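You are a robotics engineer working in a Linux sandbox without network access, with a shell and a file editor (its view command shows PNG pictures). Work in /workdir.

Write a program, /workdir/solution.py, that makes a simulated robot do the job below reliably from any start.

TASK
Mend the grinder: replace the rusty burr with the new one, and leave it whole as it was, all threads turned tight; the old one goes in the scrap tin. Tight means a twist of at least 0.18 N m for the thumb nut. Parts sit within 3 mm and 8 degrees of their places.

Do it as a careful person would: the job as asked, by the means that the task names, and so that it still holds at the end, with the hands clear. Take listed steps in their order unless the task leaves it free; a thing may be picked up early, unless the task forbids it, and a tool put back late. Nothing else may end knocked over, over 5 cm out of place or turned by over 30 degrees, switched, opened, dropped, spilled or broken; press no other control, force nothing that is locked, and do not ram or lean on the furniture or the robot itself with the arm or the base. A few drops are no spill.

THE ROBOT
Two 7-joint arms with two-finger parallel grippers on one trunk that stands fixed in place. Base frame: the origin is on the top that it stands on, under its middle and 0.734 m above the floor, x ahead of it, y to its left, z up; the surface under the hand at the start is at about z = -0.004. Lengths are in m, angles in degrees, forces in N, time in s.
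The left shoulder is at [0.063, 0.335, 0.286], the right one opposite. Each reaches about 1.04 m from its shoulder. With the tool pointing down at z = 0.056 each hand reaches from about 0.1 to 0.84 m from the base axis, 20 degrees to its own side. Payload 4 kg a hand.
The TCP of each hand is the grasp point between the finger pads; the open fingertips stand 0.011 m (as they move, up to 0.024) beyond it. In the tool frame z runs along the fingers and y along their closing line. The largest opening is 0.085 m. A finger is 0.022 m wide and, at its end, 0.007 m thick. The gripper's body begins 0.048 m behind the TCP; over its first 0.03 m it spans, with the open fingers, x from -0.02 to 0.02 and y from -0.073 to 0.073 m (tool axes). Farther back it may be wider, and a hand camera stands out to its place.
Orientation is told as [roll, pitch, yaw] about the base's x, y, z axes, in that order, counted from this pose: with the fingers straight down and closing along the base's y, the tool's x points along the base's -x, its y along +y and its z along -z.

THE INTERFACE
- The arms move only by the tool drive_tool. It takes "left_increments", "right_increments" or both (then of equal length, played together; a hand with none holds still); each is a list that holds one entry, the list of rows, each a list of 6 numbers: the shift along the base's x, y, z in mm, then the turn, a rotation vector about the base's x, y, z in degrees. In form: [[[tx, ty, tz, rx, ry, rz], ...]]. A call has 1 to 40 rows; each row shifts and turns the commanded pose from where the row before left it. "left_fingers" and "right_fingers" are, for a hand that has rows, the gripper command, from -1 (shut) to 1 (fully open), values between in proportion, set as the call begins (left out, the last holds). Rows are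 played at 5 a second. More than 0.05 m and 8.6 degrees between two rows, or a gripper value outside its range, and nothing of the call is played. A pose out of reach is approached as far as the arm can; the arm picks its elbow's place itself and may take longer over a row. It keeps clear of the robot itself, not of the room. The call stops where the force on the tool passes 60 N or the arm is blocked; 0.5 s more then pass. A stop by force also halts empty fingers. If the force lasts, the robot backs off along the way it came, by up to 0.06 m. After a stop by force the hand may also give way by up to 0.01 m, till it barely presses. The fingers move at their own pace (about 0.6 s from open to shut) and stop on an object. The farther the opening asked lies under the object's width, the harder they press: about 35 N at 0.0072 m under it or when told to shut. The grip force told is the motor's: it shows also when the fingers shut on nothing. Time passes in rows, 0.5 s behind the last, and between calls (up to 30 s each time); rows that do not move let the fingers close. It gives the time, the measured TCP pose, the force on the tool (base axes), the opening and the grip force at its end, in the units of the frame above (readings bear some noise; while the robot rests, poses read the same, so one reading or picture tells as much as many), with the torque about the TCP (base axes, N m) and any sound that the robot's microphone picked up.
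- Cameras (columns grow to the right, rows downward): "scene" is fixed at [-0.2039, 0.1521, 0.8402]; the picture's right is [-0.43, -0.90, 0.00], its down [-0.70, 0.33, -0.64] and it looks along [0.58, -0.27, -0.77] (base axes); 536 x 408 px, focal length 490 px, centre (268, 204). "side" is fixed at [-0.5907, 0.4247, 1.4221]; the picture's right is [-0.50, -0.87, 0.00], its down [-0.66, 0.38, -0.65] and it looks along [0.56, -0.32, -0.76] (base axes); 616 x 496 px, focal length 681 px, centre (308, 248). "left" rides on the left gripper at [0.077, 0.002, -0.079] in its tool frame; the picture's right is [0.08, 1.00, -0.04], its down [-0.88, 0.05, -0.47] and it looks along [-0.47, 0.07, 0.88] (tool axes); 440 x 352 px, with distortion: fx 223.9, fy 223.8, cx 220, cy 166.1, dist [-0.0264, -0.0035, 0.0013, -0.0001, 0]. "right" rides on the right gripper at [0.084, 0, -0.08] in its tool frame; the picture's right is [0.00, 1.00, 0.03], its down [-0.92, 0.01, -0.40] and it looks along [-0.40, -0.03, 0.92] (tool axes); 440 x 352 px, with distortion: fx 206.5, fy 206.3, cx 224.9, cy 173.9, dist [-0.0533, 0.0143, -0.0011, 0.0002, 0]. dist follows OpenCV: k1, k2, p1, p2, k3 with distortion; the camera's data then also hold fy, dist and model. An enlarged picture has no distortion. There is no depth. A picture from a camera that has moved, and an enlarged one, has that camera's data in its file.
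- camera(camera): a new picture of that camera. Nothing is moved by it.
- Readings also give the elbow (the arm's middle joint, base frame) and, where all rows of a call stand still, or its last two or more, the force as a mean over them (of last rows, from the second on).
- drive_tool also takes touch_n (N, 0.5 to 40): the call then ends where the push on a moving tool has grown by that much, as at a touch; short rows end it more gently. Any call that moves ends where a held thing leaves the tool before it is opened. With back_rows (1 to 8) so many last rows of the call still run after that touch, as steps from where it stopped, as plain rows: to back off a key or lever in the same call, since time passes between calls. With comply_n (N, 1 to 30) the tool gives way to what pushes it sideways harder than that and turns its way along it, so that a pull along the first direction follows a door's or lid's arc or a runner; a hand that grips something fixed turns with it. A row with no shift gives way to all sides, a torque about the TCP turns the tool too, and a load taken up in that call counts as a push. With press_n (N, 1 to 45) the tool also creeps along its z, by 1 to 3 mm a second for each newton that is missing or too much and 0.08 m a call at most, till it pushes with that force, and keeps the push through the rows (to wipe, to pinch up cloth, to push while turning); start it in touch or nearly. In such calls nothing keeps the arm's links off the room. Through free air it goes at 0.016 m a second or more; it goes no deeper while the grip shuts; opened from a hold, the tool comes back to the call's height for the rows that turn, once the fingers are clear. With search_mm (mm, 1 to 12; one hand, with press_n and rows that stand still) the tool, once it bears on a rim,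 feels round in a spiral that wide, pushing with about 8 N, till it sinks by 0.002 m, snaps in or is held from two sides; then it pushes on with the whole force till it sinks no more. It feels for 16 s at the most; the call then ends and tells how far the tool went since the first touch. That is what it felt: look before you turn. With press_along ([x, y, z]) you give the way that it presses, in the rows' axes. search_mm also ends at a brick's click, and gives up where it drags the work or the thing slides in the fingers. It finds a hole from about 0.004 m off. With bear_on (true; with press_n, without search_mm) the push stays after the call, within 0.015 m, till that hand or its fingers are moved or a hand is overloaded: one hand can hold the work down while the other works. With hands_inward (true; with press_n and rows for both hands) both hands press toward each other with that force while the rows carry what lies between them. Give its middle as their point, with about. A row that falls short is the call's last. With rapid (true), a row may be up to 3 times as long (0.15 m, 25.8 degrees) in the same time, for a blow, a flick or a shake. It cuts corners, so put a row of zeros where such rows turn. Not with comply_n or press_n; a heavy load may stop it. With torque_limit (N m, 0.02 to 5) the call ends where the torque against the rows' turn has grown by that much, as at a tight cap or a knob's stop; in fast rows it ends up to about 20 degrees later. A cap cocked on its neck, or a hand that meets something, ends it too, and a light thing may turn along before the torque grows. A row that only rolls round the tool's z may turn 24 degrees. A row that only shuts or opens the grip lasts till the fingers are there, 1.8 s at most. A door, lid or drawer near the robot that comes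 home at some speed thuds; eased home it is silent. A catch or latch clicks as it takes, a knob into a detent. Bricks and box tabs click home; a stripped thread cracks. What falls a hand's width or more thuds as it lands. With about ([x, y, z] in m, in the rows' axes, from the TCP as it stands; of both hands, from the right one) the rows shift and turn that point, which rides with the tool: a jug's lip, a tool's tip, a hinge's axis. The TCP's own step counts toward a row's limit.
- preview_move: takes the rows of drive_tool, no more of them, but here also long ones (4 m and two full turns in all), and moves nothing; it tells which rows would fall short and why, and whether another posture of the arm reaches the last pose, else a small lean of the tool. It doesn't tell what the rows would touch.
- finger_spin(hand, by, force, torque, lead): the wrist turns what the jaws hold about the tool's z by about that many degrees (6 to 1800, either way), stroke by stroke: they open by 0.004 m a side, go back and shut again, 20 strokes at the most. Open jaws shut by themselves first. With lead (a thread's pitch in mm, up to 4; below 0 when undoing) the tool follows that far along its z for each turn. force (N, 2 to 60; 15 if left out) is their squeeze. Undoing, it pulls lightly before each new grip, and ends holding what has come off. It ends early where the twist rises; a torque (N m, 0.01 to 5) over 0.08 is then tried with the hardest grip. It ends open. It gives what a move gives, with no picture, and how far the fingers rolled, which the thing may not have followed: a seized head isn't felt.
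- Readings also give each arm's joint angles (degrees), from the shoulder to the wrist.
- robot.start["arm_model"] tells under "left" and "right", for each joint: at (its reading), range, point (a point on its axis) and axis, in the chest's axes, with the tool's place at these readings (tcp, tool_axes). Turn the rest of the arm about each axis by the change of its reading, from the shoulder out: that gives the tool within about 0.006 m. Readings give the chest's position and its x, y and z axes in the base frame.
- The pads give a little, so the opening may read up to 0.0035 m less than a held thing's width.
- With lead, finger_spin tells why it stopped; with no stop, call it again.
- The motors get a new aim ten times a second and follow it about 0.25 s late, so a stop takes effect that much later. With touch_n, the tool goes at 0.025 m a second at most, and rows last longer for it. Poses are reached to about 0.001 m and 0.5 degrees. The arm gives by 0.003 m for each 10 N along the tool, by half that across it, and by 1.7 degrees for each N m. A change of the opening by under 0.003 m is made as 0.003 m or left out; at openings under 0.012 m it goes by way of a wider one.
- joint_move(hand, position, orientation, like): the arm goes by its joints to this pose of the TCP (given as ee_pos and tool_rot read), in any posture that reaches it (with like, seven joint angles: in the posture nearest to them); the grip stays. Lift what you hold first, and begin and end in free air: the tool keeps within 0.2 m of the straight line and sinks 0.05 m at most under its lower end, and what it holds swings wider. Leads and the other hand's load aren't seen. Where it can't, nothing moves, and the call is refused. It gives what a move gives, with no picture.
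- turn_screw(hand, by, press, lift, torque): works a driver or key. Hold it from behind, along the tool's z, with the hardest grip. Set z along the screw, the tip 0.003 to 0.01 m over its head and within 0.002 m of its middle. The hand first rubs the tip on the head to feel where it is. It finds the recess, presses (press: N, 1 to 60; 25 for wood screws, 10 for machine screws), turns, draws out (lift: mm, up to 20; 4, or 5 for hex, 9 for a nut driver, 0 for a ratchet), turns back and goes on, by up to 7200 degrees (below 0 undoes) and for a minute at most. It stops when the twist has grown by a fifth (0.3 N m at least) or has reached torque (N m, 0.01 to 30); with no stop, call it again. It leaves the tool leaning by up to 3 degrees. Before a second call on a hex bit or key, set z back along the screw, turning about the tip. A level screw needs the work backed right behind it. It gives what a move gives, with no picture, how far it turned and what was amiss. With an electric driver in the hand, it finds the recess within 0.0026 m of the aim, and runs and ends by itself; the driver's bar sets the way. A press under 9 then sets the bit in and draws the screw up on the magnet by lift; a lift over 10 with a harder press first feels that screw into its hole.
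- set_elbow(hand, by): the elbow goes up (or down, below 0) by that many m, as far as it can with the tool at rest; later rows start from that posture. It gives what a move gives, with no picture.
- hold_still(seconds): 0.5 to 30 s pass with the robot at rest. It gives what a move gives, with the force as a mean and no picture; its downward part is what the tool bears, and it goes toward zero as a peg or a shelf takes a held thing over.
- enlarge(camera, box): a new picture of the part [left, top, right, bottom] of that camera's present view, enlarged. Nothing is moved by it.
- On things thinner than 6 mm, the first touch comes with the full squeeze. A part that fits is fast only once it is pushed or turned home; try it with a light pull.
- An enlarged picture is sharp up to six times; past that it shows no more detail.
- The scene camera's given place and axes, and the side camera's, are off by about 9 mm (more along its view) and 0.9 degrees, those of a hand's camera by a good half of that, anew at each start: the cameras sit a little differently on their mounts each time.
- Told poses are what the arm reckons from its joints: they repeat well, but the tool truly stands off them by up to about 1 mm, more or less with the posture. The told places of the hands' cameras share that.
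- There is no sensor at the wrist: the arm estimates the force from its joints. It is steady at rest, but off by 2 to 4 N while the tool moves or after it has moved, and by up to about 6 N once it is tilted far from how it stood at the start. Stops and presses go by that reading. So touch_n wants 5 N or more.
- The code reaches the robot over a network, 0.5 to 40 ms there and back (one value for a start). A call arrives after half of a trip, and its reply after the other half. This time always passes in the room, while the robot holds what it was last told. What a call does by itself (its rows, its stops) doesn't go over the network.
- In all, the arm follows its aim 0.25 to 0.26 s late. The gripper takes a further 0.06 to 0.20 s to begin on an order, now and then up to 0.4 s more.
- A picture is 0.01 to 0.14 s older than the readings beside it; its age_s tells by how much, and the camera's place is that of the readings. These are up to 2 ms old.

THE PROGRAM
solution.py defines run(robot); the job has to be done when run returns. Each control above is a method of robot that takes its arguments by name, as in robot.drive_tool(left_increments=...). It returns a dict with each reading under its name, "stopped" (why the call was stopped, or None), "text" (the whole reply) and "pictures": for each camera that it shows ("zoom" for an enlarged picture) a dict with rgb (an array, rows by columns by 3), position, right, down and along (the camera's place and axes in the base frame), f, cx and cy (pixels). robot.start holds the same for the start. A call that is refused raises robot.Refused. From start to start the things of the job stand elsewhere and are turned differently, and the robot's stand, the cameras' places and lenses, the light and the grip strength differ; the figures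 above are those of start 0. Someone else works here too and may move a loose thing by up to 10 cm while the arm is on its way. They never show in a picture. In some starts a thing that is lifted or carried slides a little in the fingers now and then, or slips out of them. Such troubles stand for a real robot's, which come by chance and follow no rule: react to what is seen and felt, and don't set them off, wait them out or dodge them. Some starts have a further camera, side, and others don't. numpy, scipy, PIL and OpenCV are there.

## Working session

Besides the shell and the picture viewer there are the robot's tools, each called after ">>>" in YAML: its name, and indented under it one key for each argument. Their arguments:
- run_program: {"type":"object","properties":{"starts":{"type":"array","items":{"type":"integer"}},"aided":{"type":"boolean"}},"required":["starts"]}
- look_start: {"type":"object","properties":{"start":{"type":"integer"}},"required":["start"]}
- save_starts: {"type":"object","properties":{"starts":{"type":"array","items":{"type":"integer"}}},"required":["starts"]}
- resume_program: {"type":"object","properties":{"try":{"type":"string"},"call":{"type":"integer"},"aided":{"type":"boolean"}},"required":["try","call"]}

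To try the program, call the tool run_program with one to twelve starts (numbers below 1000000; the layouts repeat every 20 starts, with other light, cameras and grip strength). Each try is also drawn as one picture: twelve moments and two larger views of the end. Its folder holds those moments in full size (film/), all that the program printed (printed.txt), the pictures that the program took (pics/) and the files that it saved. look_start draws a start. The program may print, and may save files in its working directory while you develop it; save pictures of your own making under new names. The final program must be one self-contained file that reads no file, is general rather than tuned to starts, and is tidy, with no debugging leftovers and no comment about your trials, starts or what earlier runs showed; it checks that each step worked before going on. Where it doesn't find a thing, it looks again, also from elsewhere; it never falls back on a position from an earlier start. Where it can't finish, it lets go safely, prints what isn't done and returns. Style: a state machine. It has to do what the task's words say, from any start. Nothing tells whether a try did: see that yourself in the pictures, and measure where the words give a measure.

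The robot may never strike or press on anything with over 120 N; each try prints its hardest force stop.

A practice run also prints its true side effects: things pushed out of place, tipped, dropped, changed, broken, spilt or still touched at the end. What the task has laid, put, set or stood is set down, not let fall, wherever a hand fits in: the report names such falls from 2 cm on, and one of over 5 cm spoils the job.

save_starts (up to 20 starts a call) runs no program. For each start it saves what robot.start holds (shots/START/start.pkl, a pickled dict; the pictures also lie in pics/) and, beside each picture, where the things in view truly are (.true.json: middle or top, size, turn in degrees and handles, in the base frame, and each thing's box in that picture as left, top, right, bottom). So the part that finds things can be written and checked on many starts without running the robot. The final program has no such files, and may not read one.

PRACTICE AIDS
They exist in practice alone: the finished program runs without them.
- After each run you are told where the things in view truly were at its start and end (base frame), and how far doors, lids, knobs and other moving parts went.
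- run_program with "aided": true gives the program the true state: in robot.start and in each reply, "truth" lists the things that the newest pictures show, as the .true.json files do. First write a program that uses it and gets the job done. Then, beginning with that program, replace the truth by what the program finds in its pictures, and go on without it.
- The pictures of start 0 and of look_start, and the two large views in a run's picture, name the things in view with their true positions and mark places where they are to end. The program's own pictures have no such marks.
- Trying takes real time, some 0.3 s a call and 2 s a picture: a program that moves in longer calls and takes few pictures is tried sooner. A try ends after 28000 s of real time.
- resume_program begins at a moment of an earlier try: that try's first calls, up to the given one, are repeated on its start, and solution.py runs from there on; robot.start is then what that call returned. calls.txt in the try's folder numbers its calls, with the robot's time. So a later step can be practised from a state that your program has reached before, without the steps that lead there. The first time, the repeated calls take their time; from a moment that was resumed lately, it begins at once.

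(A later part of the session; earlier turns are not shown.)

View /workdir/pics/m_scene0.png

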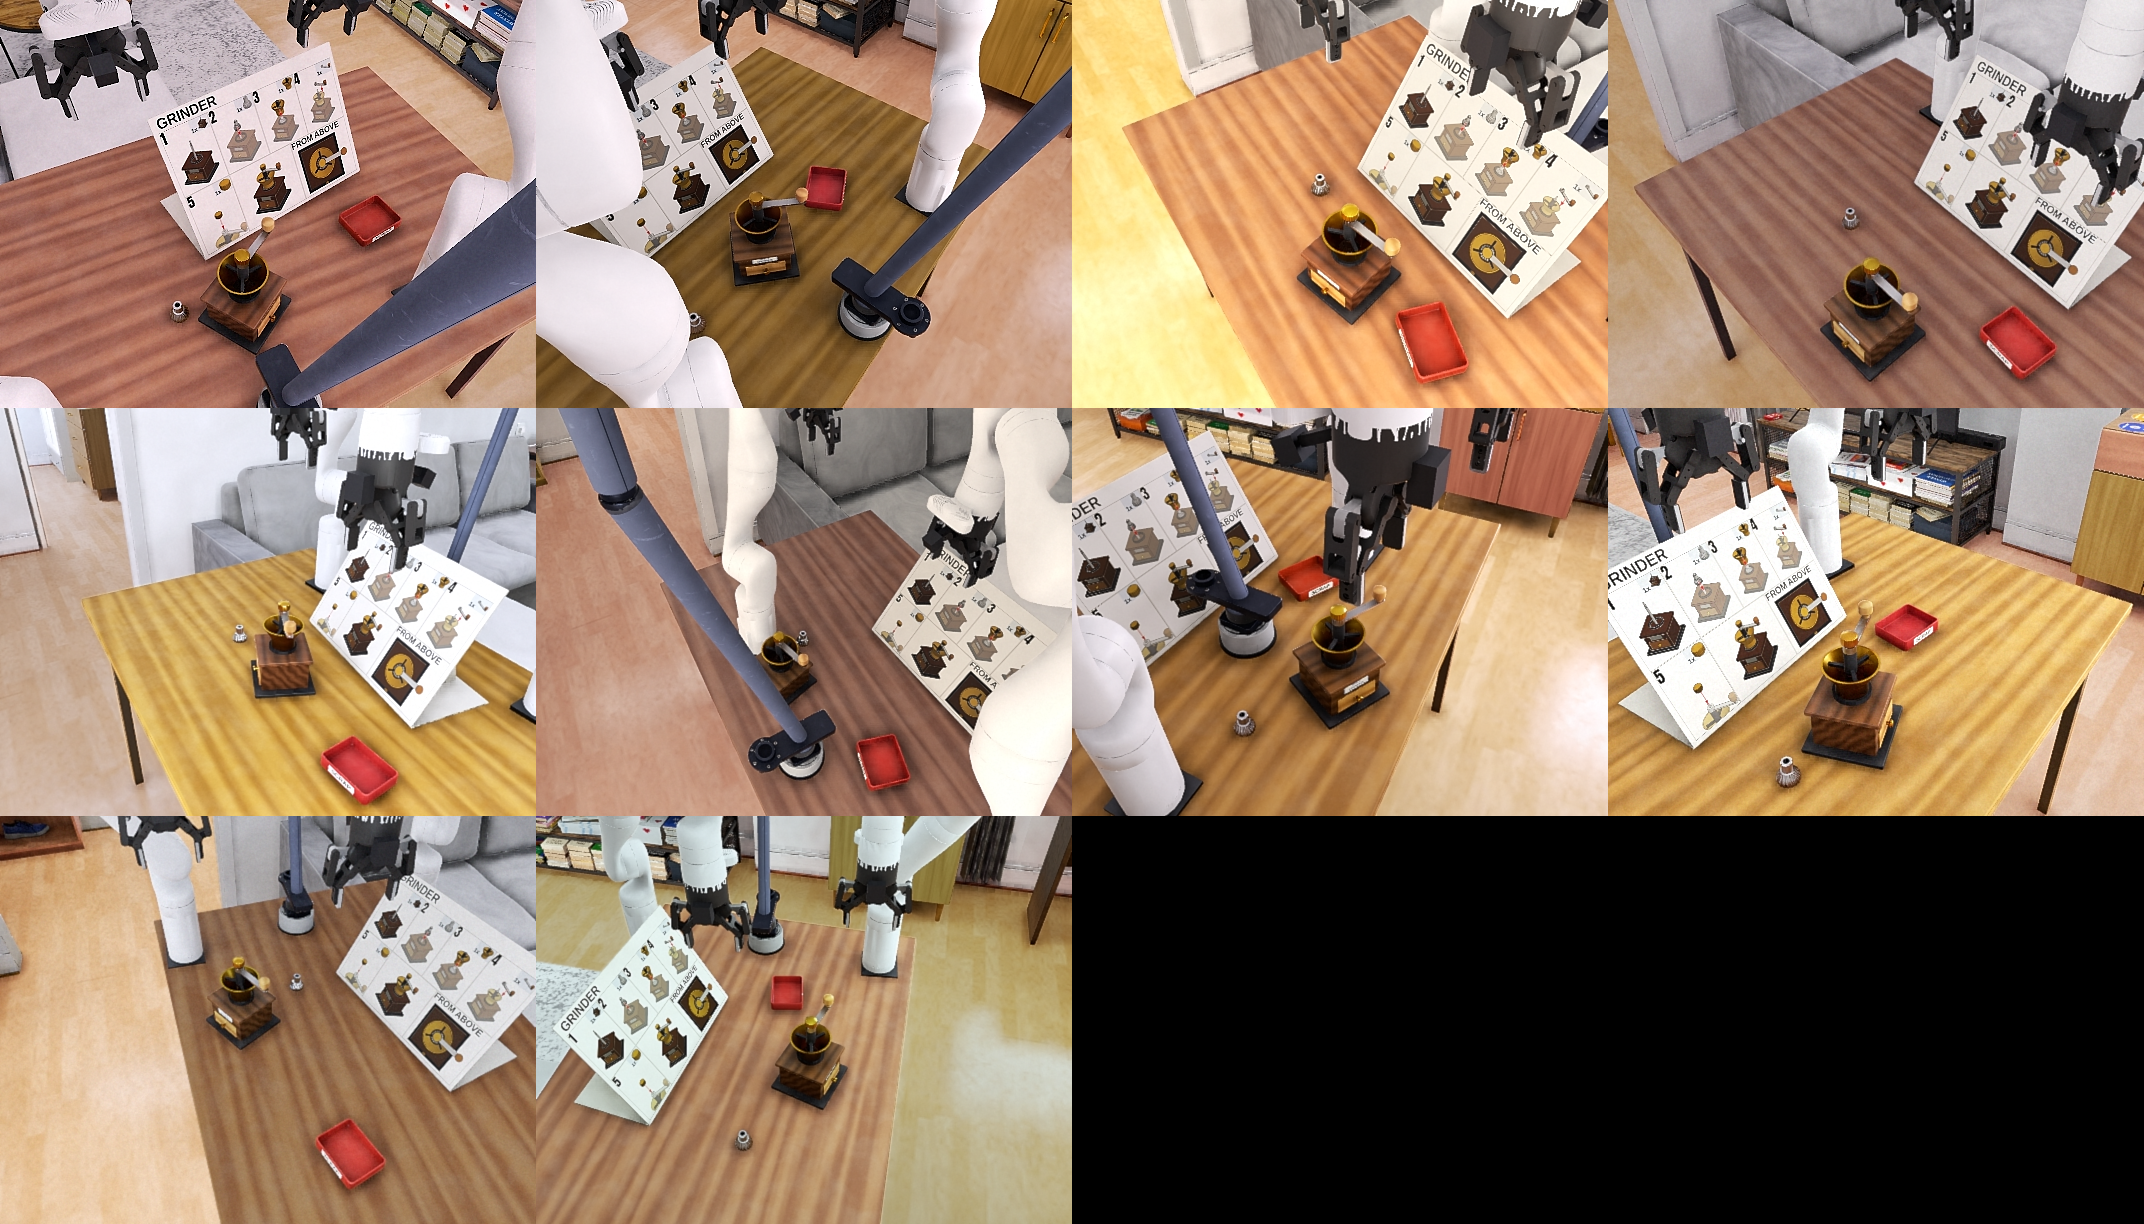

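View /workdir/pics/m_scene1.png

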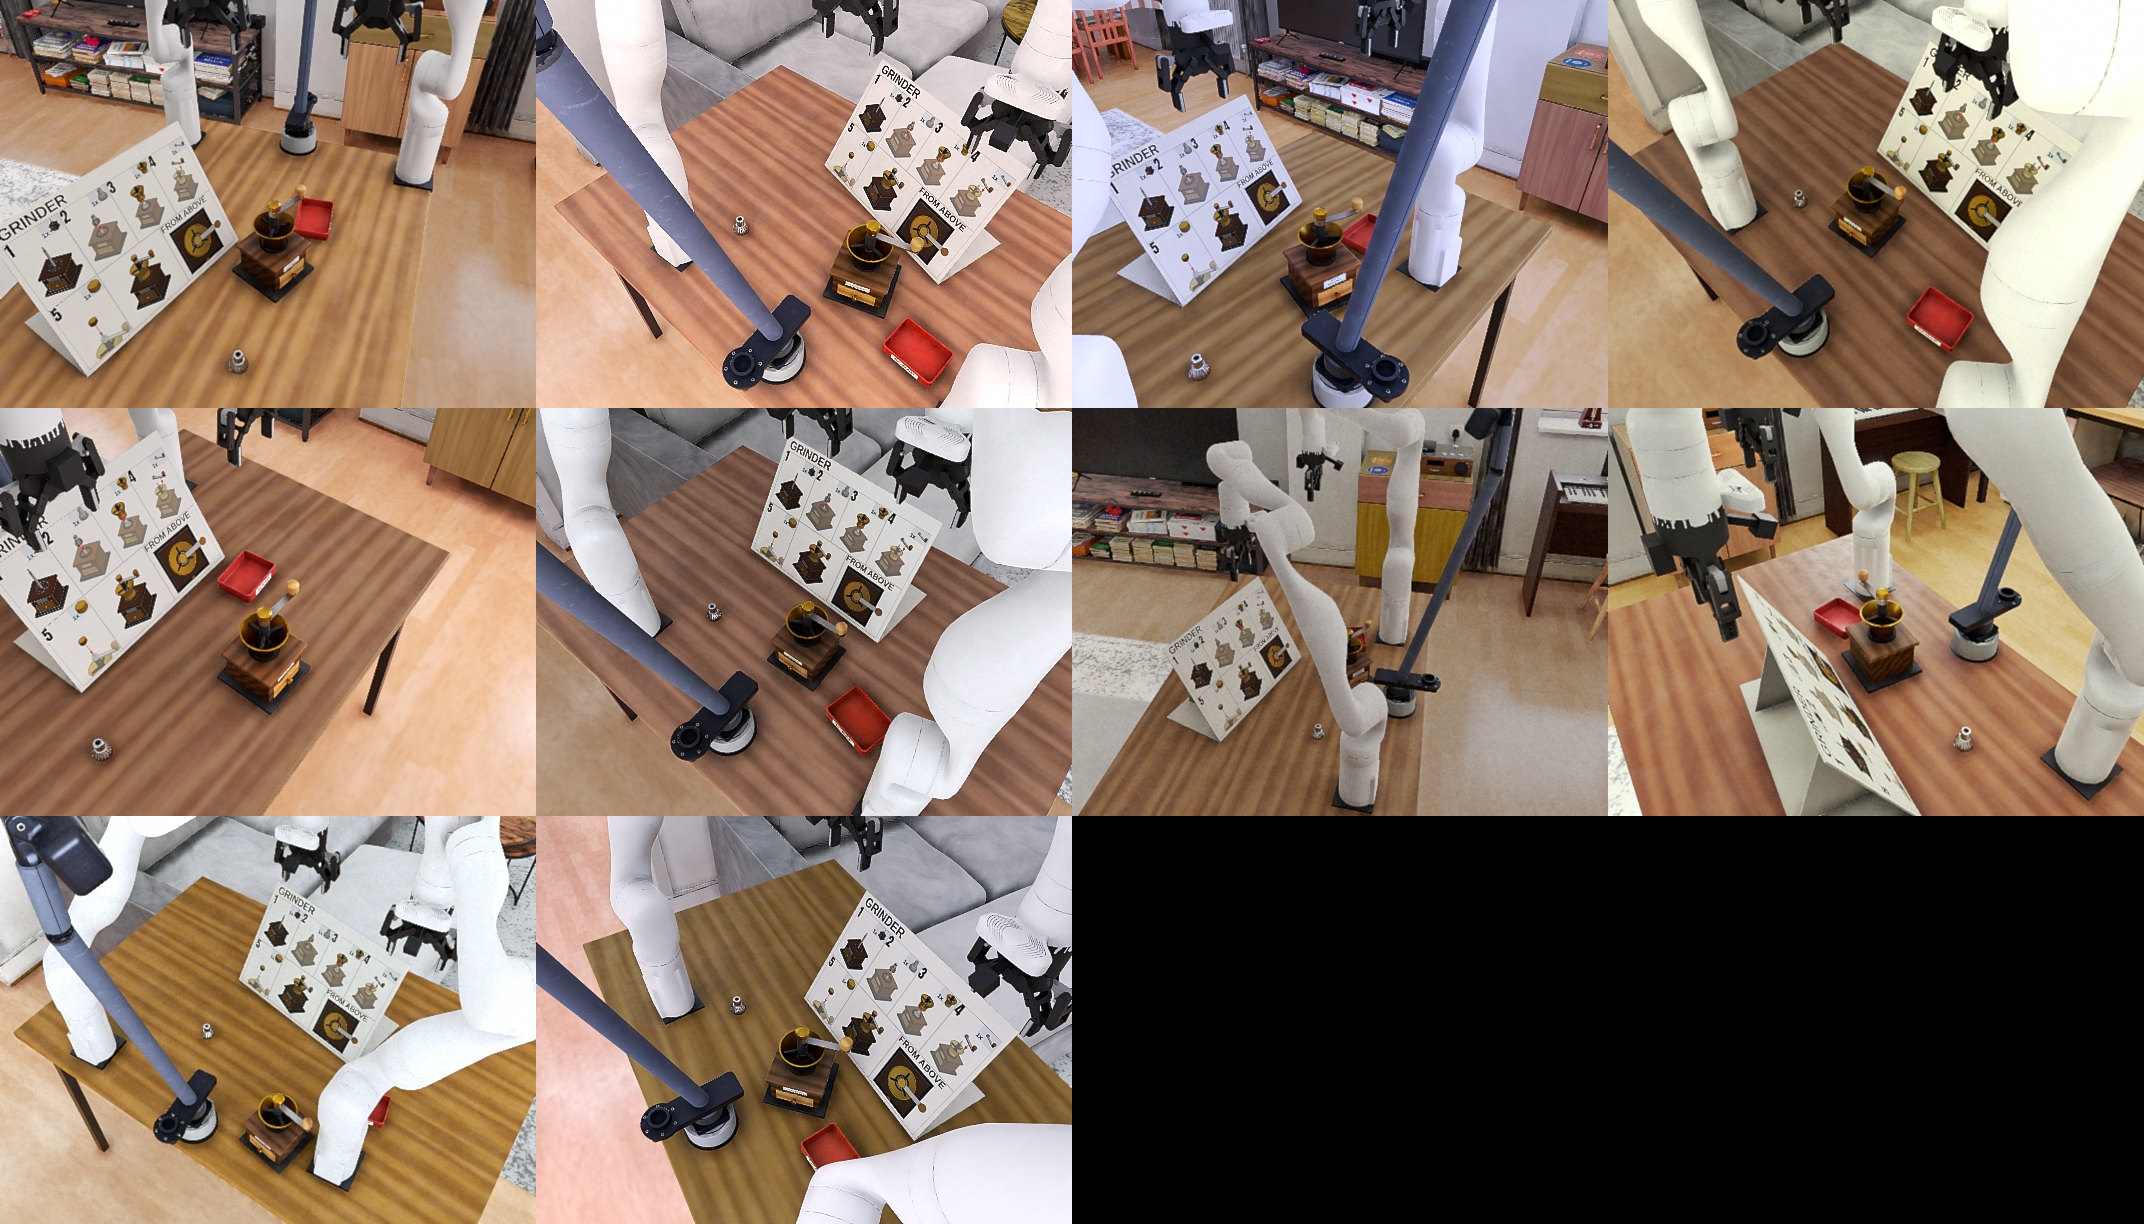

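```bash
cd /workdir && python3 -c "
import json,pickle
for i in range(20):
    d=pickle.load(open(f'shots/{i}/start.pkl','rb'))
    print(i,d['left_ee_pos'],d['left_tool_rot'],d['right_ee_pos'],d['right_tool_rot'],list(d['pictures']), d['pictures']['scene']['position'], d['pictures']['scene']['f'])
    T={}
    for c in ['scene','side','left','right']:
        for t in json.load(open(f'shots/{i}/pics/000_{c}.true.json'))['things']: T[t['name']]=t
    for n,t in sorted(T.items()):
        print('    ',n,t.get('centre',t.get('top')),t['size'],t['yaw'],t.get('tilt'),t.get('foot_top_z'))
"
```

```text
0 [0.3621, 0.1018, 0.4123] [0.0, 0.0, 0.1] [0.4551, -0.2981, 0.3557] [0.0, -0.1, 0.0] ['scene', 'right', 'left', 'side'] [-0.2039  0.1521  0.8402] 489.5
     brass hopper [0.201, -0.014, 0.118] [0.085, 0.085, 0.078] -57.0 0 [0.079, 0.158]
     burr [0.248, 0.098, 0.015] [0.035, 0.035, 0.038] -84.0 0 [-0.004, 0.034]
     grinder base [0.201, -0.014, 0.088] [0.127, 0.127, 0.184] -57.0 0 [-0.004, 0.181]
     grinder crank [0.223, -0.048, 0.173] [0.099, 0.022, 0.03] -57.0 0 [0.158, 0.188]
     grinder leaflet [0.467, -0.178, 0.129] [0.42, 0.193, 0.265] -80.0 0 [-0.004, 0.262]
     rusty burr [0.201, -0.014, 0.098] [0.035, 0.035, 0.038] -57.0 0 [0.079, 0.117]
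     scrap [0.273, -0.336, 0.0] [0.101, 0.079] -83.0 None None
     scrap tin [0.273, -0.336, 0.008] [0.107, 0.085, 0.024] -83.0 0 [-0.004, 0.02]
     thumb nut [0.201, -0.014, 0.178] [0.025, 0.025, 0.018] -57.0 0 [0.169, 0.187]
1 [0.3187, 0.1997, 0.4594] [0.0, 0.0, 0.0] [0.3642, -0.0938, 0.4079] [0.0, 0.0, -0.1] ['scene', 'right', 'left', 'side'] [-0.1449  0.3672  0.8474] 463.7
     brass hopper [0.246, 0.026, 0.127] [0.09, 0.09, 0.083] -131.0 0 [0.086, 0.168]
     burr [0.238, 0.226, 0.018] [0.037, 0.037, 0.04] -54.0 0 [-0.002, 0.038]
     grinder base [0.246, 0.026, 0.095] [0.134, 0.134, 0.195] -131.0 0 [-0.002, 0.193]
     grinder crank [0.218, -0.006, 0.182] [0.105, 0.023, 0.032] -131.0 4 [0.163, 0.201]
     grinder leaflet [0.52, 0.006, 0.131] [0.42, 0.193, 0.265] -91.0 0 [-0.002, 0.263]
     rusty burr [0.246, 0.026, 0.106] [0.037, 0.037, 0.04] -131.0 0 [0.086, 0.125]
     scrap [0.25, -0.194, 0.002] [0.103, 0.082] -60.0 None None
     scrap tin [0.25, -0.194, 0.011] [0.109, 0.088, 0.027] -60.0 0 [-0.002, 0.024]
     thumb nut [0.246, 0.026, 0.191] [0.026, 0.026, 0.019] -58.0 0 [0.181, 0.2]
2 [0.3495, 0.139, 0.4455] [0.0, 0.0, 0.0] [0.4298, -0.1642, 0.371] [0.0, 0.1, -0.2] ['scene', 'right', 'left', 'side'] [0.7055 0.4655 0.856 ] 552.2
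     brass hopper [0.469, 0.017, 0.12] [0.09, 0.09, 0.083] 111.0 0 [0.079, 0.162]
     burr [0.431, -0.191, 0.011] [0.037, 0.037, 0.04] 81.0 0 [-0.009, 0.031]
     grinder base [0.469, 0.017, 0.089] [0.134, 0.134, 0.195] 111.0 0 [-0.009, 0.186]
     grinder crank [0.454, 0.056, 0.176] [0.105, 0.023, 0.032] 111.0 4 [0.156, 0.195]
     grinder leaflet [0.207, -0.016, 0.124] [0.42, 0.193, 0.265] 100.0 0 [-0.009, 0.257]
     rusty burr [0.469, 0.017, 0.099] [0.037, 0.037, 0.04] 111.0 0 [0.079, 0.119]
     scrap [0.407, 0.19, -0.004] [0.112, 0.078] 79.0 None None
     thumb nut [0.469, 0.017, 0.185] [0.026, 0.026, 0.019] -153.0 0 [0.176, 0.195]
3 [0.4127, 0.2023, 0.3653] [0.0, 0.0, 0.0] [0.3589, -0.1122, 0.3959] [0.1, 0.0, 0.0] ['scene', 'right', 'left', 'side'] [0.9141 0.447  0.8353] 560.5
     brass hopper [0.603, 0.042, 0.118] [0.088, 0.088, 0.081] 94.0 0 [0.077, 0.158]
     burr [0.478, -0.188, 0.011] [0.036, 0.036, 0.039] 86.0 0 [-0.008, 0.031]
     grinder base [0.603, 0.042, 0.087] [0.132, 0.132, 0.19] 94.0 0 [-0.008, 0.182]
     grinder crank [0.601, 0.083, 0.172] [0.102, 0.022, 0.031] 93.0 3 [0.154, 0.19]
     grinder leaflet [0.204, 0.016, 0.124] [0.42, 0.193, 0.265] 89.0 0 [-0.008, 0.257]
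     rusty burr [0.603, 0.042, 0.097] [0.036, 0.036, 0.039] 94.0 0 [0.077, 0.116]
     scrap [0.429, 0.215, -0.004] [0.097, 0.077] 86.0 None None
     scrap tin [0.429, 0.215, 0.005] [0.103, 0.083, 0.026] 86.0 0 [-0.008, 0.018]
     thumb nut [0.603, 0.042, 0.18] [0.025, 0.025, 0.019] 107.0 0 [0.171, 0.189]
4 [0.432, 0.1583, 0.3511] [0.0, 0.0, 0.0] [0.3441, -0.1516, 0.4221] [0.0, -0.1, 0.1] ['scene', 'right', 'left', 'side'] [0.9047 0.5804 0.5959] 457.8
     brass hopper [0.44, -0.045, 0.111] [0.084, 0.084, 0.077] 62.0 0 [0.072, 0.15]
     burr [0.438, -0.226, 0.009] [0.035, 0.035, 0.037] 78.0 0 [-0.01, 0.027]
     grinder base [0.44, -0.045, 0.081] [0.126, 0.126, 0.182] 62.0 0 [-0.01, 0.172]
     grinder crank [0.458, -0.01, 0.165] [0.098, 0.021, 0.03] 62.0 0 [0.15, 0.179]
     grinder leaflet [0.188, 0.024, 0.123] [0.42, 0.193, 0.265] 79.0 0 [-0.01, 0.255]
     rusty burr [0.44, -0.045, 0.091] [0.035, 0.035, 0.037] 62.0 0 [0.072, 0.11]
     scrap [0.482, 0.235, -0.006] [0.101, 0.074] 92.0 None None
     scrap tin [0.482, 0.235, 0.003] [0.107, 0.079, 0.025] 92.0 0 [-0.01, 0.015]
     thumb nut [0.44, -0.045, 0.17] [0.024, 0.024, 0.018] 62.0 0 [0.161, 0.178]
5 [0.3814, 0.5669, 0.3762] [0.0, -0.1, 0.0] [0.3717, 0.0536, 0.3587] [0.0, 0.0, 0.0] ['scene', 'right', 'left', 'side'] [-0.1792 -0.3303  0.9327] 412.6
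     brass hopper [0.055, 0.193, 0.118] [0.086, 0.086, 0.08] -77.0 0 [0.078, 0.158]
     burr [0.163, 0.274, 0.013] [0.036, 0.036, 0.038] -90.0 0 [-0.006, 0.032]
     grinder base [0.055, 0.193, 0.088] [0.13, 0.13, 0.188] -77.0 0 [-0.006, 0.181]
     grinder crank [0.064, 0.154, 0.173] [0.101, 0.022, 0.031] -77.0 0 [0.158, 0.189]
     grinder leaflet [0.458, 0.008, 0.126] [0.42, 0.193, 0.265] -87.0 0 [-0.006, 0.259]
     rusty burr [0.055, 0.193, 0.097] [0.036, 0.036, 0.038] -77.0 0 [0.078, 0.117]
     scrap [0.147, -0.106, -0.002] [0.098, 0.085] -108.0 None None
     thumb nut [0.055, 0.193, 0.179] [0.025, 0.025, 0.018] -77.0 0 [0.169, 0.188]
6 [0.3619, 0.1025, 0.4248] [0.0, 0.0, 0.1] [0.3314, -0.1778, 0.4262] [0.0, 0.0, 0.1] ['scene', 'right', 'left', 'side'] [ 0.4911 -0.5328  0.7427] 527.0
     brass hopper [0.211, -0.025, 0.118] [0.086, 0.086, 0.079] 63.0 0 [0.078, 0.157]
     burr [0.114, -0.172, 0.013] [0.035, 0.035, 0.038] 104.0 0 [-0.006, 0.032]
     grinder base [0.211, -0.025, 0.087] [0.129, 0.129, 0.187] 63.0 0 [-0.006, 0.181]
     grinder crank [0.23, 0.011, 0.173] [0.101, 0.022, 0.031] 63.0 0 [0.157, 0.188]
     rusty burr [0.211, -0.025, 0.097] [0.035, 0.035, 0.038] 63.0 0 [0.078, 0.116]
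     scrap [0.022, 0.195, -0.002] [0.101, 0.084] 63.0 None None
     thumb nut [0.211, -0.025, 0.178] [0.025, 0.025, 0.018] 63.0 0 [0.169, 0.187]
7 [0.4142, 0.1994, 0.3683] [0.0, 0.0, 0.0] [0.3633, -0.0982, 0.3792] [0.0, -0.1, -0.1] ['scene', 'right', 'left', 'side'] [ 0.9423 -0.4124  0.6605] 532.2
     brass hopper [0.488, 0.008, 0.119] [0.089, 0.089, 0.082] 118.0 0 [0.078, 0.16]
     burr [0.482, -0.125, 0.011] [0.037, 0.037, 0.04] 87.0 0 [-0.009, 0.031]
     grinder base [0.488, 0.008, 0.088] [0.134, 0.134, 0.194] 118.0 0 [-0.009, 0.185]
     grinder crank [0.468, 0.045, 0.176] [0.104, 0.023, 0.032] 118.0 0 [0.16, 0.192]
     grinder leaflet [0.196, -0.003, 0.124] [0.42, 0.193, 0.265] 100.0 0 [-0.009, 0.256]
     rusty burr [0.488, 0.008, 0.098] [0.037, 0.037, 0.04] 118.0 0 [0.078, 0.118]
     scrap [0.38, 0.268, -0.005] [0.099, 0.081] 89.0 None None
     scrap tin [0.38, 0.268, 0.004] [0.105, 0.087, 0.027] 89.0 0 [-0.009, 0.018]
     thumb nut [0.488, 0.008, 0.182] [0.026, 0.026, 0.019] 118.0 0 [0.172, 0.191]
8 [0.4597, -0.0163, 0.3703] [0.0, 0.1, -0.1] [0.3283, -0.3217, 0.4117] [0.0, 0.0, 0.1] ['scene', 'right', 'left', 'side'] [ 1.0773 -0.3137  0.7869] 453.8
     brass hopper [0.35, -0.223, 0.119] [0.085, 0.085, 0.078] 31.0 0 [0.08, 0.158]
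     burr [0.262, -0.068, 0.015] [0.035, 0.035, 0.038] 5.0 0 [-0.003, 0.034]
     grinder base [0.35, -0.223, 0.089] [0.127, 0.127, 0.184] 31.0 0 [-0.003, 0.181]
     grinder crank [0.385, -0.202, 0.171] [0.099, 0.022, 0.03] 31.0 3 [0.153, 0.189]
     grinder leaflet [0.415, 0.194, 0.129] [0.42, 0.193, 0.265] 15.0 0 [-0.003, 0.262]
     rusty burr [0.35, -0.223, 0.098] [0.035, 0.035, 0.038] 31.0 0 [0.08, 0.117]
     scrap [0.73, -0.093, 0.001] [0.101, 0.077] 19.0 None None
     thumb nut [0.35, -0.223, 0.179] [0.025, 0.025, 0.018] 92.0 0 [0.17, 0.188]
9 [0.3659, 0.2792, 0.3667] [-0.1, -0.1, 0.0] [0.4596, -0.018, 0.3654] [0.0, 0.0, 0.0] ['scene', 'right', 'left', 'side'] [1.2812 0.2239 1.0462] 560.5
     brass hopper [0.483, 0.172, 0.124] [0.09, 0.09, 0.083] 158.0 0 [0.082, 0.165]
     burr [0.669, 0.047, 0.014] [0.037, 0.037, 0.04] 136.0 0 [-0.006, 0.034]
     grinder base [0.483, 0.172, 0.092] [0.135, 0.135, 0.195] 158.0 0 [-0.006, 0.19]
     grinder crank [0.444, 0.188, 0.179] [0.105, 0.023, 0.032] 158.0 4 [0.16, 0.199]
     grinder leaflet [0.421, -0.209, 0.127] [0.42, 0.193, 0.265] 167.0 0 [-0.006, 0.26]
     rusty burr [0.483, 0.172, 0.102] [0.037, 0.037, 0.04] 158.0 0 [0.082, 0.122]
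     scrap [0.216, 0.088, -0.001] [0.101, 0.077] -175.0 None None
     scrap tin [0.216, 0.088, 0.008] [0.106, 0.083, 0.028] -175.0 0 [-0.006, 0.022]
     thumb nut [0.483, 0.172, 0.188] [0.026, 0.026, 0.019] 5.0 0 [0.179, 0.198]
10 [0.3262, 0.1873, 0.4252] [0.1, 0.2, -0.1] [0.3617, -0.1028, 0.4262] [-0.1, 0.1, 0.0] ['scene', 'right', 'left', 'side'] [1.1502 0.2194 0.7597] 476.3
     brass hopper [0.489, 0.054, 0.115] [0.085, 0.085, 0.078] 153.0 0 [0.076, 0.155]
     burr [0.724, 0.053, 0.012] [0.035, 0.035, 0.038] -157.0 0 [-0.007, 0.031]
     grinder base [0.489, 0.054, 0.085] [0.127, 0.127, 0.185] 153.0 0 [-0.007, 0.178]
     grinder crank [0.453, 0.073, 0.168] [0.099, 0.022, 0.03] 153.0 4 [0.149, 0.186]
     grinder leaflet [0.587, -0.21, 0.126] [0.42, 0.193, 0.265] 159.0 0 [-0.007, 0.258]
     rusty burr [0.489, 0.054, 0.095] [0.035, 0.035, 0.038] 153.0 0 [0.076, 0.114]
     scrap [0.315, 0.108, -0.003] [0.112, 0.077] -177.0 None None
     scrap tin [0.315, 0.108, 0.005] [0.119, 0.083, 0.024] -177.0 0 [-0.007, 0.017]
     thumb nut [0.489, 0.054, 0.176] [0.025, 0.025, 0.018] -23.0 0 [0.167, 0.185]
11 [0.358, 0.1161, 0.4499] [0.0, 0.0, -0.1] [0.3284, -0.1832, 0.3785] [0.0, 0.0, 0.0] ['scene', 'right', 'left', 'side'] [-0.2547 -0.2565  0.8712] 469.7
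     brass hopper [0.235, -0.039, 0.126] [0.089, 0.089, 0.082] -75.0 0 [0.085, 0.167]
     burr [0.179, 0.259, 0.017] [0.037, 0.037, 0.04] -89.0 0 [-0.002, 0.037]
     grinder base [0.235, -0.039, 0.094] [0.133, 0.133, 0.193] -75.0 0 [-0.002, 0.191]
     grinder crank [0.246, -0.08, 0.18] [0.104, 0.023, 0.032] -75.0 4 [0.161, 0.2]
     grinder leaflet [0.485, -0.001, 0.13] [0.42, 0.193, 0.265] -109.0 0 [-0.002, 0.263]
     rusty burr [0.235, -0.039, 0.104] [0.037, 0.037, 0.04] -75.0 0 [0.085, 0.124]
     scrap [0.165, -0.207, 0.001] [0.103, 0.075] -97.0 None None
     scrap tin [0.165, -0.207, 0.01] [0.109, 0.081, 0.025] -97.0 0 [-0.002, 0.022]
     thumb nut [0.235, -0.039, 0.19] [0.026, 0.026, 0.019] -87.0 0 [0.18, 0.199]
12 [0.452, -0.0845, 0.3464] [0.0, 0.0, -0.1] [0.3573, -0.4895, 0.3801] [0.1, -0.1, -0.3] ['scene', 'right', 'left', 'side'] [-0.3111  0.3371  0.668 ] 469.1
     brass hopper [0.188, -0.133, 0.123] [0.087, 0.087, 0.08] -104.0 0 [0.083, 0.163]
     burr [0.193, 0.151, 0.018] [0.036, 0.036, 0.039] -75.0 0 [-0.002, 0.037]
     grinder base [0.188, -0.133, 0.093] [0.13, 0.13, 0.189] -104.0 0 [-0.002, 0.187]
     grinder crank [0.178, -0.173, 0.177] [0.101, 0.022, 0.031] -104.0 4 [0.158, 0.195]
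     grinder leaflet [0.489, -0.087, 0.131] [0.42, 0.193, 0.265] -76.0 0 [-0.002, 0.264]
     rusty burr [0.188, -0.133, 0.102] [0.036, 0.036, 0.039] -104.0 0 [0.083, 0.122]
     scrap [0.226, -0.319, 0.002] [0.106, 0.077] -86.0 None None
     scrap tin [0.226, -0.319, 0.011] [0.112, 0.083, 0.026] -86.0 0 [-0.002, 0.025]
     thumb nut [0.188, -0.133, 0.185] [0.025, 0.025, 0.018] 68.0 0 [0.176, 0.195]
13 [0.3355, 0.3148, 0.3661] [0.0, 0.0, 0.1] [0.3753, -0.0225, 0.38] [0.0, 0.0, 0.0] ['scene', 'right', 'left', 'side'] [-0.1305 -0.3217  0.8487] 450.0
     brass hopper [0.263, 0.1, 0.122] [0.087, 0.087, 0.08] -81.0 0 [0.082, 0.162]
     burr [0.187, 0.254, 0.016] [0.036, 0.036, 0.039] -102.0 0 [-0.003, 0.035]
     grinder base [0.263, 0.1, 0.091] [0.13, 0.13, 0.189] -81.0 0 [-0.003, 0.186]
     grinder crank [0.27, 0.06, 0.177] [0.101, 0.022, 0.031] -81.0 1 [0.16, 0.193]
     grinder leaflet [0.519, 0.039, 0.129] [0.42, 0.193, 0.265] -93.0 0 [-0.003, 0.262]
     rusty burr [0.263, 0.1, 0.101] [0.036, 0.036, 0.039] -81.0 0 [0.082, 0.12]
     scrap [0.213, -0.169, 0.001] [0.101, 0.081] -80.0 None None
     scrap tin [0.213, -0.169, 0.009] [0.107, 0.087, 0.025] -80.0 0 [-0.003, 0.022]
     thumb nut [0.263, 0.1, 0.183] [0.025, 0.025, 0.018] 84.0 0 [0.174, 0.192]
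14 [0.4177, 0.1922, 0.3481] [0.0, 0.0, 0.0] [0.3517, -0.1341, 0.3941] [0.0, -0.1, 0.0] ['scene', 'right', 'left', 'side'] [ 0.8665 -0.4373  0.8951] 552.0
     brass hopper [0.557, 0.024, 0.119] [0.085, 0.085, 0.078] 86.0 0 [0.08, 0.158]
     burr [0.418, -0.26, 0.016] [0.035, 0.035, 0.038] 69.0 0 [-0.003, 0.035]
     grinder base [0.557, 0.024, 0.089] [0.127, 0.127, 0.184] 86.0 0 [-0.003, 0.181]
     grinder crank [0.56, 0.063, 0.172] [0.099, 0.022, 0.03] 86.0 2 [0.155, 0.188]
     grinder leaflet [0.217, 0.014, 0.13] [0.42, 0.193, 0.265] 88.0 0 [-0.003, 0.262]
     rusty burr [0.557, 0.024, 0.099] [0.035, 0.035, 0.038] 86.0 0 [0.08, 0.117]
     scrap [0.398, 0.195, 0.001] [0.101, 0.076] 92.0 None None
     scrap tin [0.398, 0.195, 0.011] [0.107, 0.082, 0.028] 92.0 0 [-0.003, 0.024]
     thumb nut [0.557, 0.024, 0.178] [0.024, 0.024, 0.018] -82.0 0 [0.169, 0.187]
15 [0.3677, 0.0788, 0.42] [-0.1, -0.1, -0.1] [0.3398, -0.1613, 0.4191] [0.0, 0.0, 0.0] ['scene', 'right', 'left', 'side'] [-0.1964 -0.3332  0.8941] 469.7
     brass hopper [0.229, -0.022, 0.116] [0.085, 0.085, 0.078] -90.0 0 [0.077, 0.155]
     burr [0.186, 0.217, 0.013] [0.035, 0.035, 0.038] -97.0 0 [-0.006, 0.032]
     grinder base [0.229, -0.022, 0.086] [0.127, 0.127, 0.184] -90.0 0 [-0.006, 0.178]
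     grinder crank [0.229, -0.061, 0.17] [0.099, 0.022, 0.03] -90.0 0 [0.155, 0.185]
     grinder leaflet [0.47, 0.069, 0.127] [0.42, 0.193, 0.265] -97.0 0 [-0.006, 0.26]
     rusty burr [0.229, -0.022, 0.096] [0.035, 0.035, 0.038] -90.0 0 [0.077, 0.115]
     scrap [0.168, -0.199, -0.002] [0.11, 0.081] -105.0 None None
     thumb nut [0.229, -0.022, 0.175] [0.024, 0.024, 0.018] -90.0 0 [0.166, 0.184]
16 [0.4598, -0.0133, 0.3895] [0.1, 0.0, 0.1] [0.3651, -0.4539, 0.442] [0.0, -0.1, 0.0] ['scene', 'right', 'left', 'side'] [-0.069   1.2115  1.1582] 560.5
     brass hopper [0.169, -0.081, 0.115] [0.084, 0.084, 0.078] -127.0 0 [0.076, 0.154]
     burr [0.201, 0.167, 0.013] [0.035, 0.035, 0.037] -63.0 0 [-0.006, 0.032]
     grinder base [0.169, -0.081, 0.086] [0.126, 0.126, 0.183] -127.0 0 [-0.006, 0.177]
     grinder crank [0.145, -0.113, 0.169] [0.098, 0.022, 0.03] -127.0 0 [0.154, 0.184]
     grinder leaflet [0.487, 0.024, 0.127] [0.42, 0.193, 0.265] -106.0 0 [-0.006, 0.259]
     rusty burr [0.169, -0.081, 0.095] [0.035, 0.035, 0.037] -127.0 0 [0.076, 0.114]
     scrap [0.186, -0.269, -0.002] [0.1, 0.074] -74.0 None None
     thumb nut [0.169, -0.081, 0.174] [0.024, 0.024, 0.018] -127.0 0 [0.165, 0.183]
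17 [0.5432, 0.0158, 0.3511] [0.0, -0.1, 0.1] [0.3255, -0.3247, 0.3828] [-0.1, 0.1, 0.0] ['scene', 'right', 'left', 'side'] [0.6388 0.5063 0.7117] 459.3
     brass hopper [0.21, -0.077, 0.125] [0.089, 0.089, 0.082] -97.0 0 [0.084, 0.166]
     burr [0.207, 0.181, 0.016] [0.037, 0.037, 0.04] -76.0 0 [-0.004, 0.036]
     grinder base [0.21, -0.077, 0.093] [0.134, 0.134, 0.194] -97.0 0 [-0.004, 0.19]
     grinder crank [0.205, -0.119, 0.18] [0.104, 0.023, 0.032] -97.0 4 [0.161, 0.199]
     grinder leaflet [0.427, 0.031, 0.129] [0.42, 0.193, 0.265] -99.0 0 [-0.004, 0.262]
     rusty burr [0.21, -0.077, 0.104] [0.037, 0.037, 0.04] -97.0 0 [0.084, 0.123]
     scrap [0.205, -0.25, 0.001] [0.109, 0.082] -78.0 None None
     scrap tin [0.205, -0.25, 0.01] [0.115, 0.088, 0.028] -78.0 0 [-0.004, 0.024]
     thumb nut [0.21, -0.077, 0.189] [0.026, 0.026, 0.019] -22.0 0 [0.179, 0.198]
18 [0.4582, -0.0429, 0.3884] [-0.1, -0.1, 0.1] [0.312, -0.3379, 0.4239] [0.0, 0.0, 0.0] ['scene', 'right', 'left', 'side'] [-0.4743 -0.4269  1.1765] 560.5
     brass hopper [0.054, -0.188, 0.11] [0.083, 0.083, 0.077] -104.0 0 [0.071, 0.148]
     burr [0.234, 0.109, 0.009] [0.034, 0.034, 0.037] -106.0 0 [-0.01, 0.027]
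     grinder base [0.054, -0.188, 0.081] [0.125, 0.125, 0.181] -104.0 0 [-0.01, 0.171]
     grinder crank [0.044, -0.226, 0.162] [0.097, 0.021, 0.03] -104.0 2 [0.145, 0.179]
     grinder leaflet [0.468, -0.098, 0.123] [0.42, 0.193, 0.265] -107.0 0 [-0.01, 0.255]
     rusty burr [0.054, -0.188, 0.09] [0.034, 0.034, 0.037] -104.0 0 [0.071, 0.108]
     scrap [0.222, -0.338, -0.006] [0.1, 0.073] -83.0 None None
     scrap tin [0.222, -0.338, 0.003] [0.106, 0.079, 0.025] -83.0 0 [-0.01, 0.015]
     thumb nut [0.054, -0.188, 0.169] [0.024, 0.024, 0.018] 168.0 0 [0.16, 0.178]
19 [0.4248, 0.1762, 0.3682] [0.0, 0.0, 0.0] [0.3972, -0.2326, 0.3655] [0.1, -0.1, 0.0] ['scene', 'right', 'left', 'side'] [-0.0523 -0.4217  0.8582] 455.6
     brass hopper [0.204, -0.018, 0.122] [0.088, 0.088, 0.081] -48.0 0 [0.082, 0.163]
     burr [0.18, 0.234, 0.015] [0.036, 0.036, 0.039] -104.0 0 [-0.004, 0.035]
     grinder base [0.204, -0.018, 0.091] [0.132, 0.132, 0.191] -48.0 0 [-0.004, 0.187]
     grinder crank [0.231, -0.049, 0.179] [0.103, 0.023, 0.031] -48.0 0 [0.163, 0.194]
     grinder leaflet [0.423, -0.035, 0.128] [0.42, 0.193, 0.265] -91.0 0 [-0.004, 0.261]
     rusty burr [0.204, -0.018, 0.101] [0.036, 0.036, 0.039] -48.0 0 [0.082, 0.121]
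     scrap [0.166, -0.192, 0.0] [0.108, 0.075] -88.0 None None
     scrap tin [0.166, -0.192, 0.01] [0.114, 0.08, 0.028] -88.0 0 [-0.004, 0.024]
     thumb nut [0.204, -0.018, 0.184] [0.025, 0.025, 0.019] -48.0 0 [0.175, 0.193]
```

```bash
cd /workdir && cat > solution.py <<'EOF'
import numpy as np, os, sys, time
from scipy.spatial.transform import Rotation as Rot
R0=np.diag([-1.,1,-1])
class A:
    def __init__(s,robot): s.r=robot; s.last=robot.start
    def pose(s,h):
        return np.array(s.last[h+'_ee_pos']), Rot.from_euler('xyz',s.last[h+'_tool_rot'],degrees=True).as_matrix()@R0
    def move(s,h,p,rpy,**kw):
        p0,Ra=s.pose(h); Rb=Rot.from_euler('xyz',rpy,degrees=True).as_matrix()@R0
        d=(np.array(p)-p0)*1000; rv=Rot.from_matrix(Rb@Ra.T).as_rotvec(degrees=True)
        n=int(max(1,np.ceil(np.linalg.norm(d)/40),np.ceil(np.linalg.norm(rv)/8)))
        rows=[list(map(float,np.r_[d,rv]/n))]*n
        s.last=s.r.drive_tool(**{h+'_increments':[rows]},**kw)
        print(s.last['text']); print(list(s.last.keys()), list(s.last['pictures']))
def run(robot):
    print(os.getcwd(), os.listdir('.'), sys.path, [x for x in dir(robot) if not x.startswith('_')])
    a=A(robot)
    T={t['name']:t for t in robot.start['truth']}
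    print(T)
    t=time.time()
    r=robot.enlarge(camera='scene',box=[140,35,370,265]); print(r['text'],list(r.keys()),{k:(v if k!='rgb' else v.shape) for k,v in r['pictures']['zoom'].items()}, time.time()-t)
    r=robot.enlarge(camera='scene',box=[150,90,270,200])
    r=robot.enlarge(camera='scene',box=[245,45,365,155])
    r=robot.enlarge(camera='scene',box=[180,160,300,260])
    r=robot.enlarge(camera='scene',box=[160,210,310,360])
    g=np.array(T['thumb nut']['centre'])
    t=time.time()
    a.move('left',g+[0,0,0.1],[0,0,-90]); print(time.time()-t)
    r=robot.camera(camera='left'); print(r['text'])
    r=robot.enlarge(camera='left',box=[150,60,290,172]);print({k:(v if k!='rgb' else v.shape) for k,v in r['pictures']['zoom'].items()})
    a.move('left',g+[0,0,0.045],[0,0,-90])
    r=robot.enlarge(camera='left',box=[140,90,300,218])
    a.move('left',g+[0,0.09,0.045],[0,0,-90])
    a.move('left',g+[0,0.09,-0.02],[0,0,-90])
    r=robot.camera(camera='left')
EOF
```

```text
(no output)
```

>>> run_program:
  starts: [0]
  aided: true

```text
start 0: the program ran to its end; ended at 7 s after 13 calls; force stops 0; side effects: none; picture: runs/002_start0/film.png
truly, at the start (base frame, m): grinder base middle [0.201, -0.014, 0.088], turned -57.0 degrees; burr middle [0.248, 0.098, 0.015], turned -84.0 degrees; brass hopper middle [0.201, -0.014, 0.118], turned -57.0 degrees; grinder crank middle [0.223, -0.048, 0.173], turned -57.0 degrees; thumb nut middle [0.201, -0.014, 0.178], turned -57.0 degrees; rusty burr middle [0.201, -0.014, 0.098], turned -57.0 degrees; scrap top [0.273, -0.336, 0.0], turned -83.0 degrees; grinder leaflet middle [0.467, -0.178, 0.129], turned -80.0 degrees; scrap tin middle [0.273, -0.336, 0.008], turned -83.0 degrees
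truly, at the end (base frame, m): grinder base middle [0.201, -0.014, 0.088], turned -57.0 degrees; burr middle [0.248, 0.098, 0.015], turned -84.0 degrees; brass hopper middle [0.201, -0.014, 0.118], turned -57.0 degrees; grinder crank middle [0.223, -0.048, 0.173], turned -57.0 degrees; thumb nut middle [0.201, -0.014, 0.178], turned -57.0 degrees; rusty burr middle [0.201, -0.014, 0.098], turned -57.0 degrees; scrap top [0.273, -0.336, 0.0], turned -83.0 degrees; grinder leaflet middle [0.467, -0.178, 0.129], turned -80.0 degrees; scrap tin middle [0.273, -0.336, 0.008], turned -83.0 degrees
", 'chest position', 'chest axes', 'truth', 'pictures'] []
time: 5.6
left_ee_pos: [0.2014, 0.0767, 0.224]
left_tool_rot: [0.1, -0.2, -90.1]
left_contact_force: [-0.7, -0.7, -1.0]
left_ft_torque: [0.35, -0.2, 0.01]
left_gripper_width: 0.0853
left_finger_force: 0.0
left_joint angles: [-3.0, 39.6, -99.7, 118.2, 40.8, 74.2, 157.5]
left_elbow: [0.322, 0.357, 0.6139]
right_ee_pos: [0.4548, -0.2983, 0.3557]
right_tool_rot: [0.0, -0.1, 0.0]
right_contact_force: [-0.6, 0.0, 0.7]
right_ft_torque: [0.02, -0.06, -0.01]
right_gripper_width: 0.0853
right_finger_force: 0.1
right_joint angles: [-44.9, 33.9, -87.2, 83.1, 33.9, 94.1, 141.0]
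right_elbow: [0.2139, -0.4999, 0.6389]
left joints allow a turn about the tool's z of: [50.0, -360.0]
chest position: [0.0001, -0.0001, 0.2858]
chest axes: [[1.0, 0.0, 0.0], [0.0, 1.0, 0.0], [0.0, 0.0, 1.0]]
['stopped', 'text', 'time', 'left_ee_pos', 'left_tool_rot', 'left_contact_force', 'left_ft_torque', 'left_gripper_width', 'left_finger_force', 'left_joint angles', 'left_elbow', 'right_ee_pos', 'right_tool_rot', 'right_contact_force', 'right_ft_torque', 'right_gripper_width', 'right_finger_force', 'right_joint angles', 'right_elbow', "left joints allow a turn about the tool's z of", 'chest position', 'chest axes', 'truth', 'pictures'] []
time: 6.6
left_ee_pos: [0.2002, 0.0763, 0.1571]
left_tool_rot: [-0.1, 0.2, -90.1]
left_contact_force: [1.8, 1.1, 0.7]
left_ft_torque: [0.01, 0.16, 0.05]
left_gripper_width: 0.0853
left_finger_force: 0.0
left_joint angles: [3.7, 43.0, -89.1, 125.2, 49.0, 64.6, 151.2]
left_elbow: [0.343, 0.323, 0.5981]
right_ee_pos: [0.4549, -0.2983, 0.3557]
right_tool_rot: [0.0, -0.1, 0.0]
right_contact_force: [-0.5, 0.0, 0.6]
right_ft_torque: [0.02, -0.05, -0.01]
right_gripper_width: 0.0853
right_finger_force: 0.0
right_joint angles: [-44.8, 33.9, -87.2, 83.1, 34.0, 94.1, 141.0]
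right_elbow: [0.2139, -0.4999, 0.6389]
left joints allow a turn about the tool's z of: [60.0, -360.0]
chest position: [0.0001, -0.0001, 0.2858]
chest axes: [[1.0, 0.0, 0.0], [0.0, 1.0, 0.0], [0.0, 0.0, 1.0]]
['stopped', 'text', 'time', 'left_ee_pos', 'left_tool_rot', 'left_contact_force', 'left_ft_torque', 'left_gripper_width', 'left_finger_force', 'left_joint angles', 'left_elbow', 'right_ee_pos', 'right_tool_rot', 'right_contact_force', 'right_ft_torque', 'right_gripper_width', 'right_finger_force', 'right_joint angles', 'right_elbow', "left joints allow a turn about the tool's z of", 'chest position', 'chest axes', 'truth', 'pictures'] []
```

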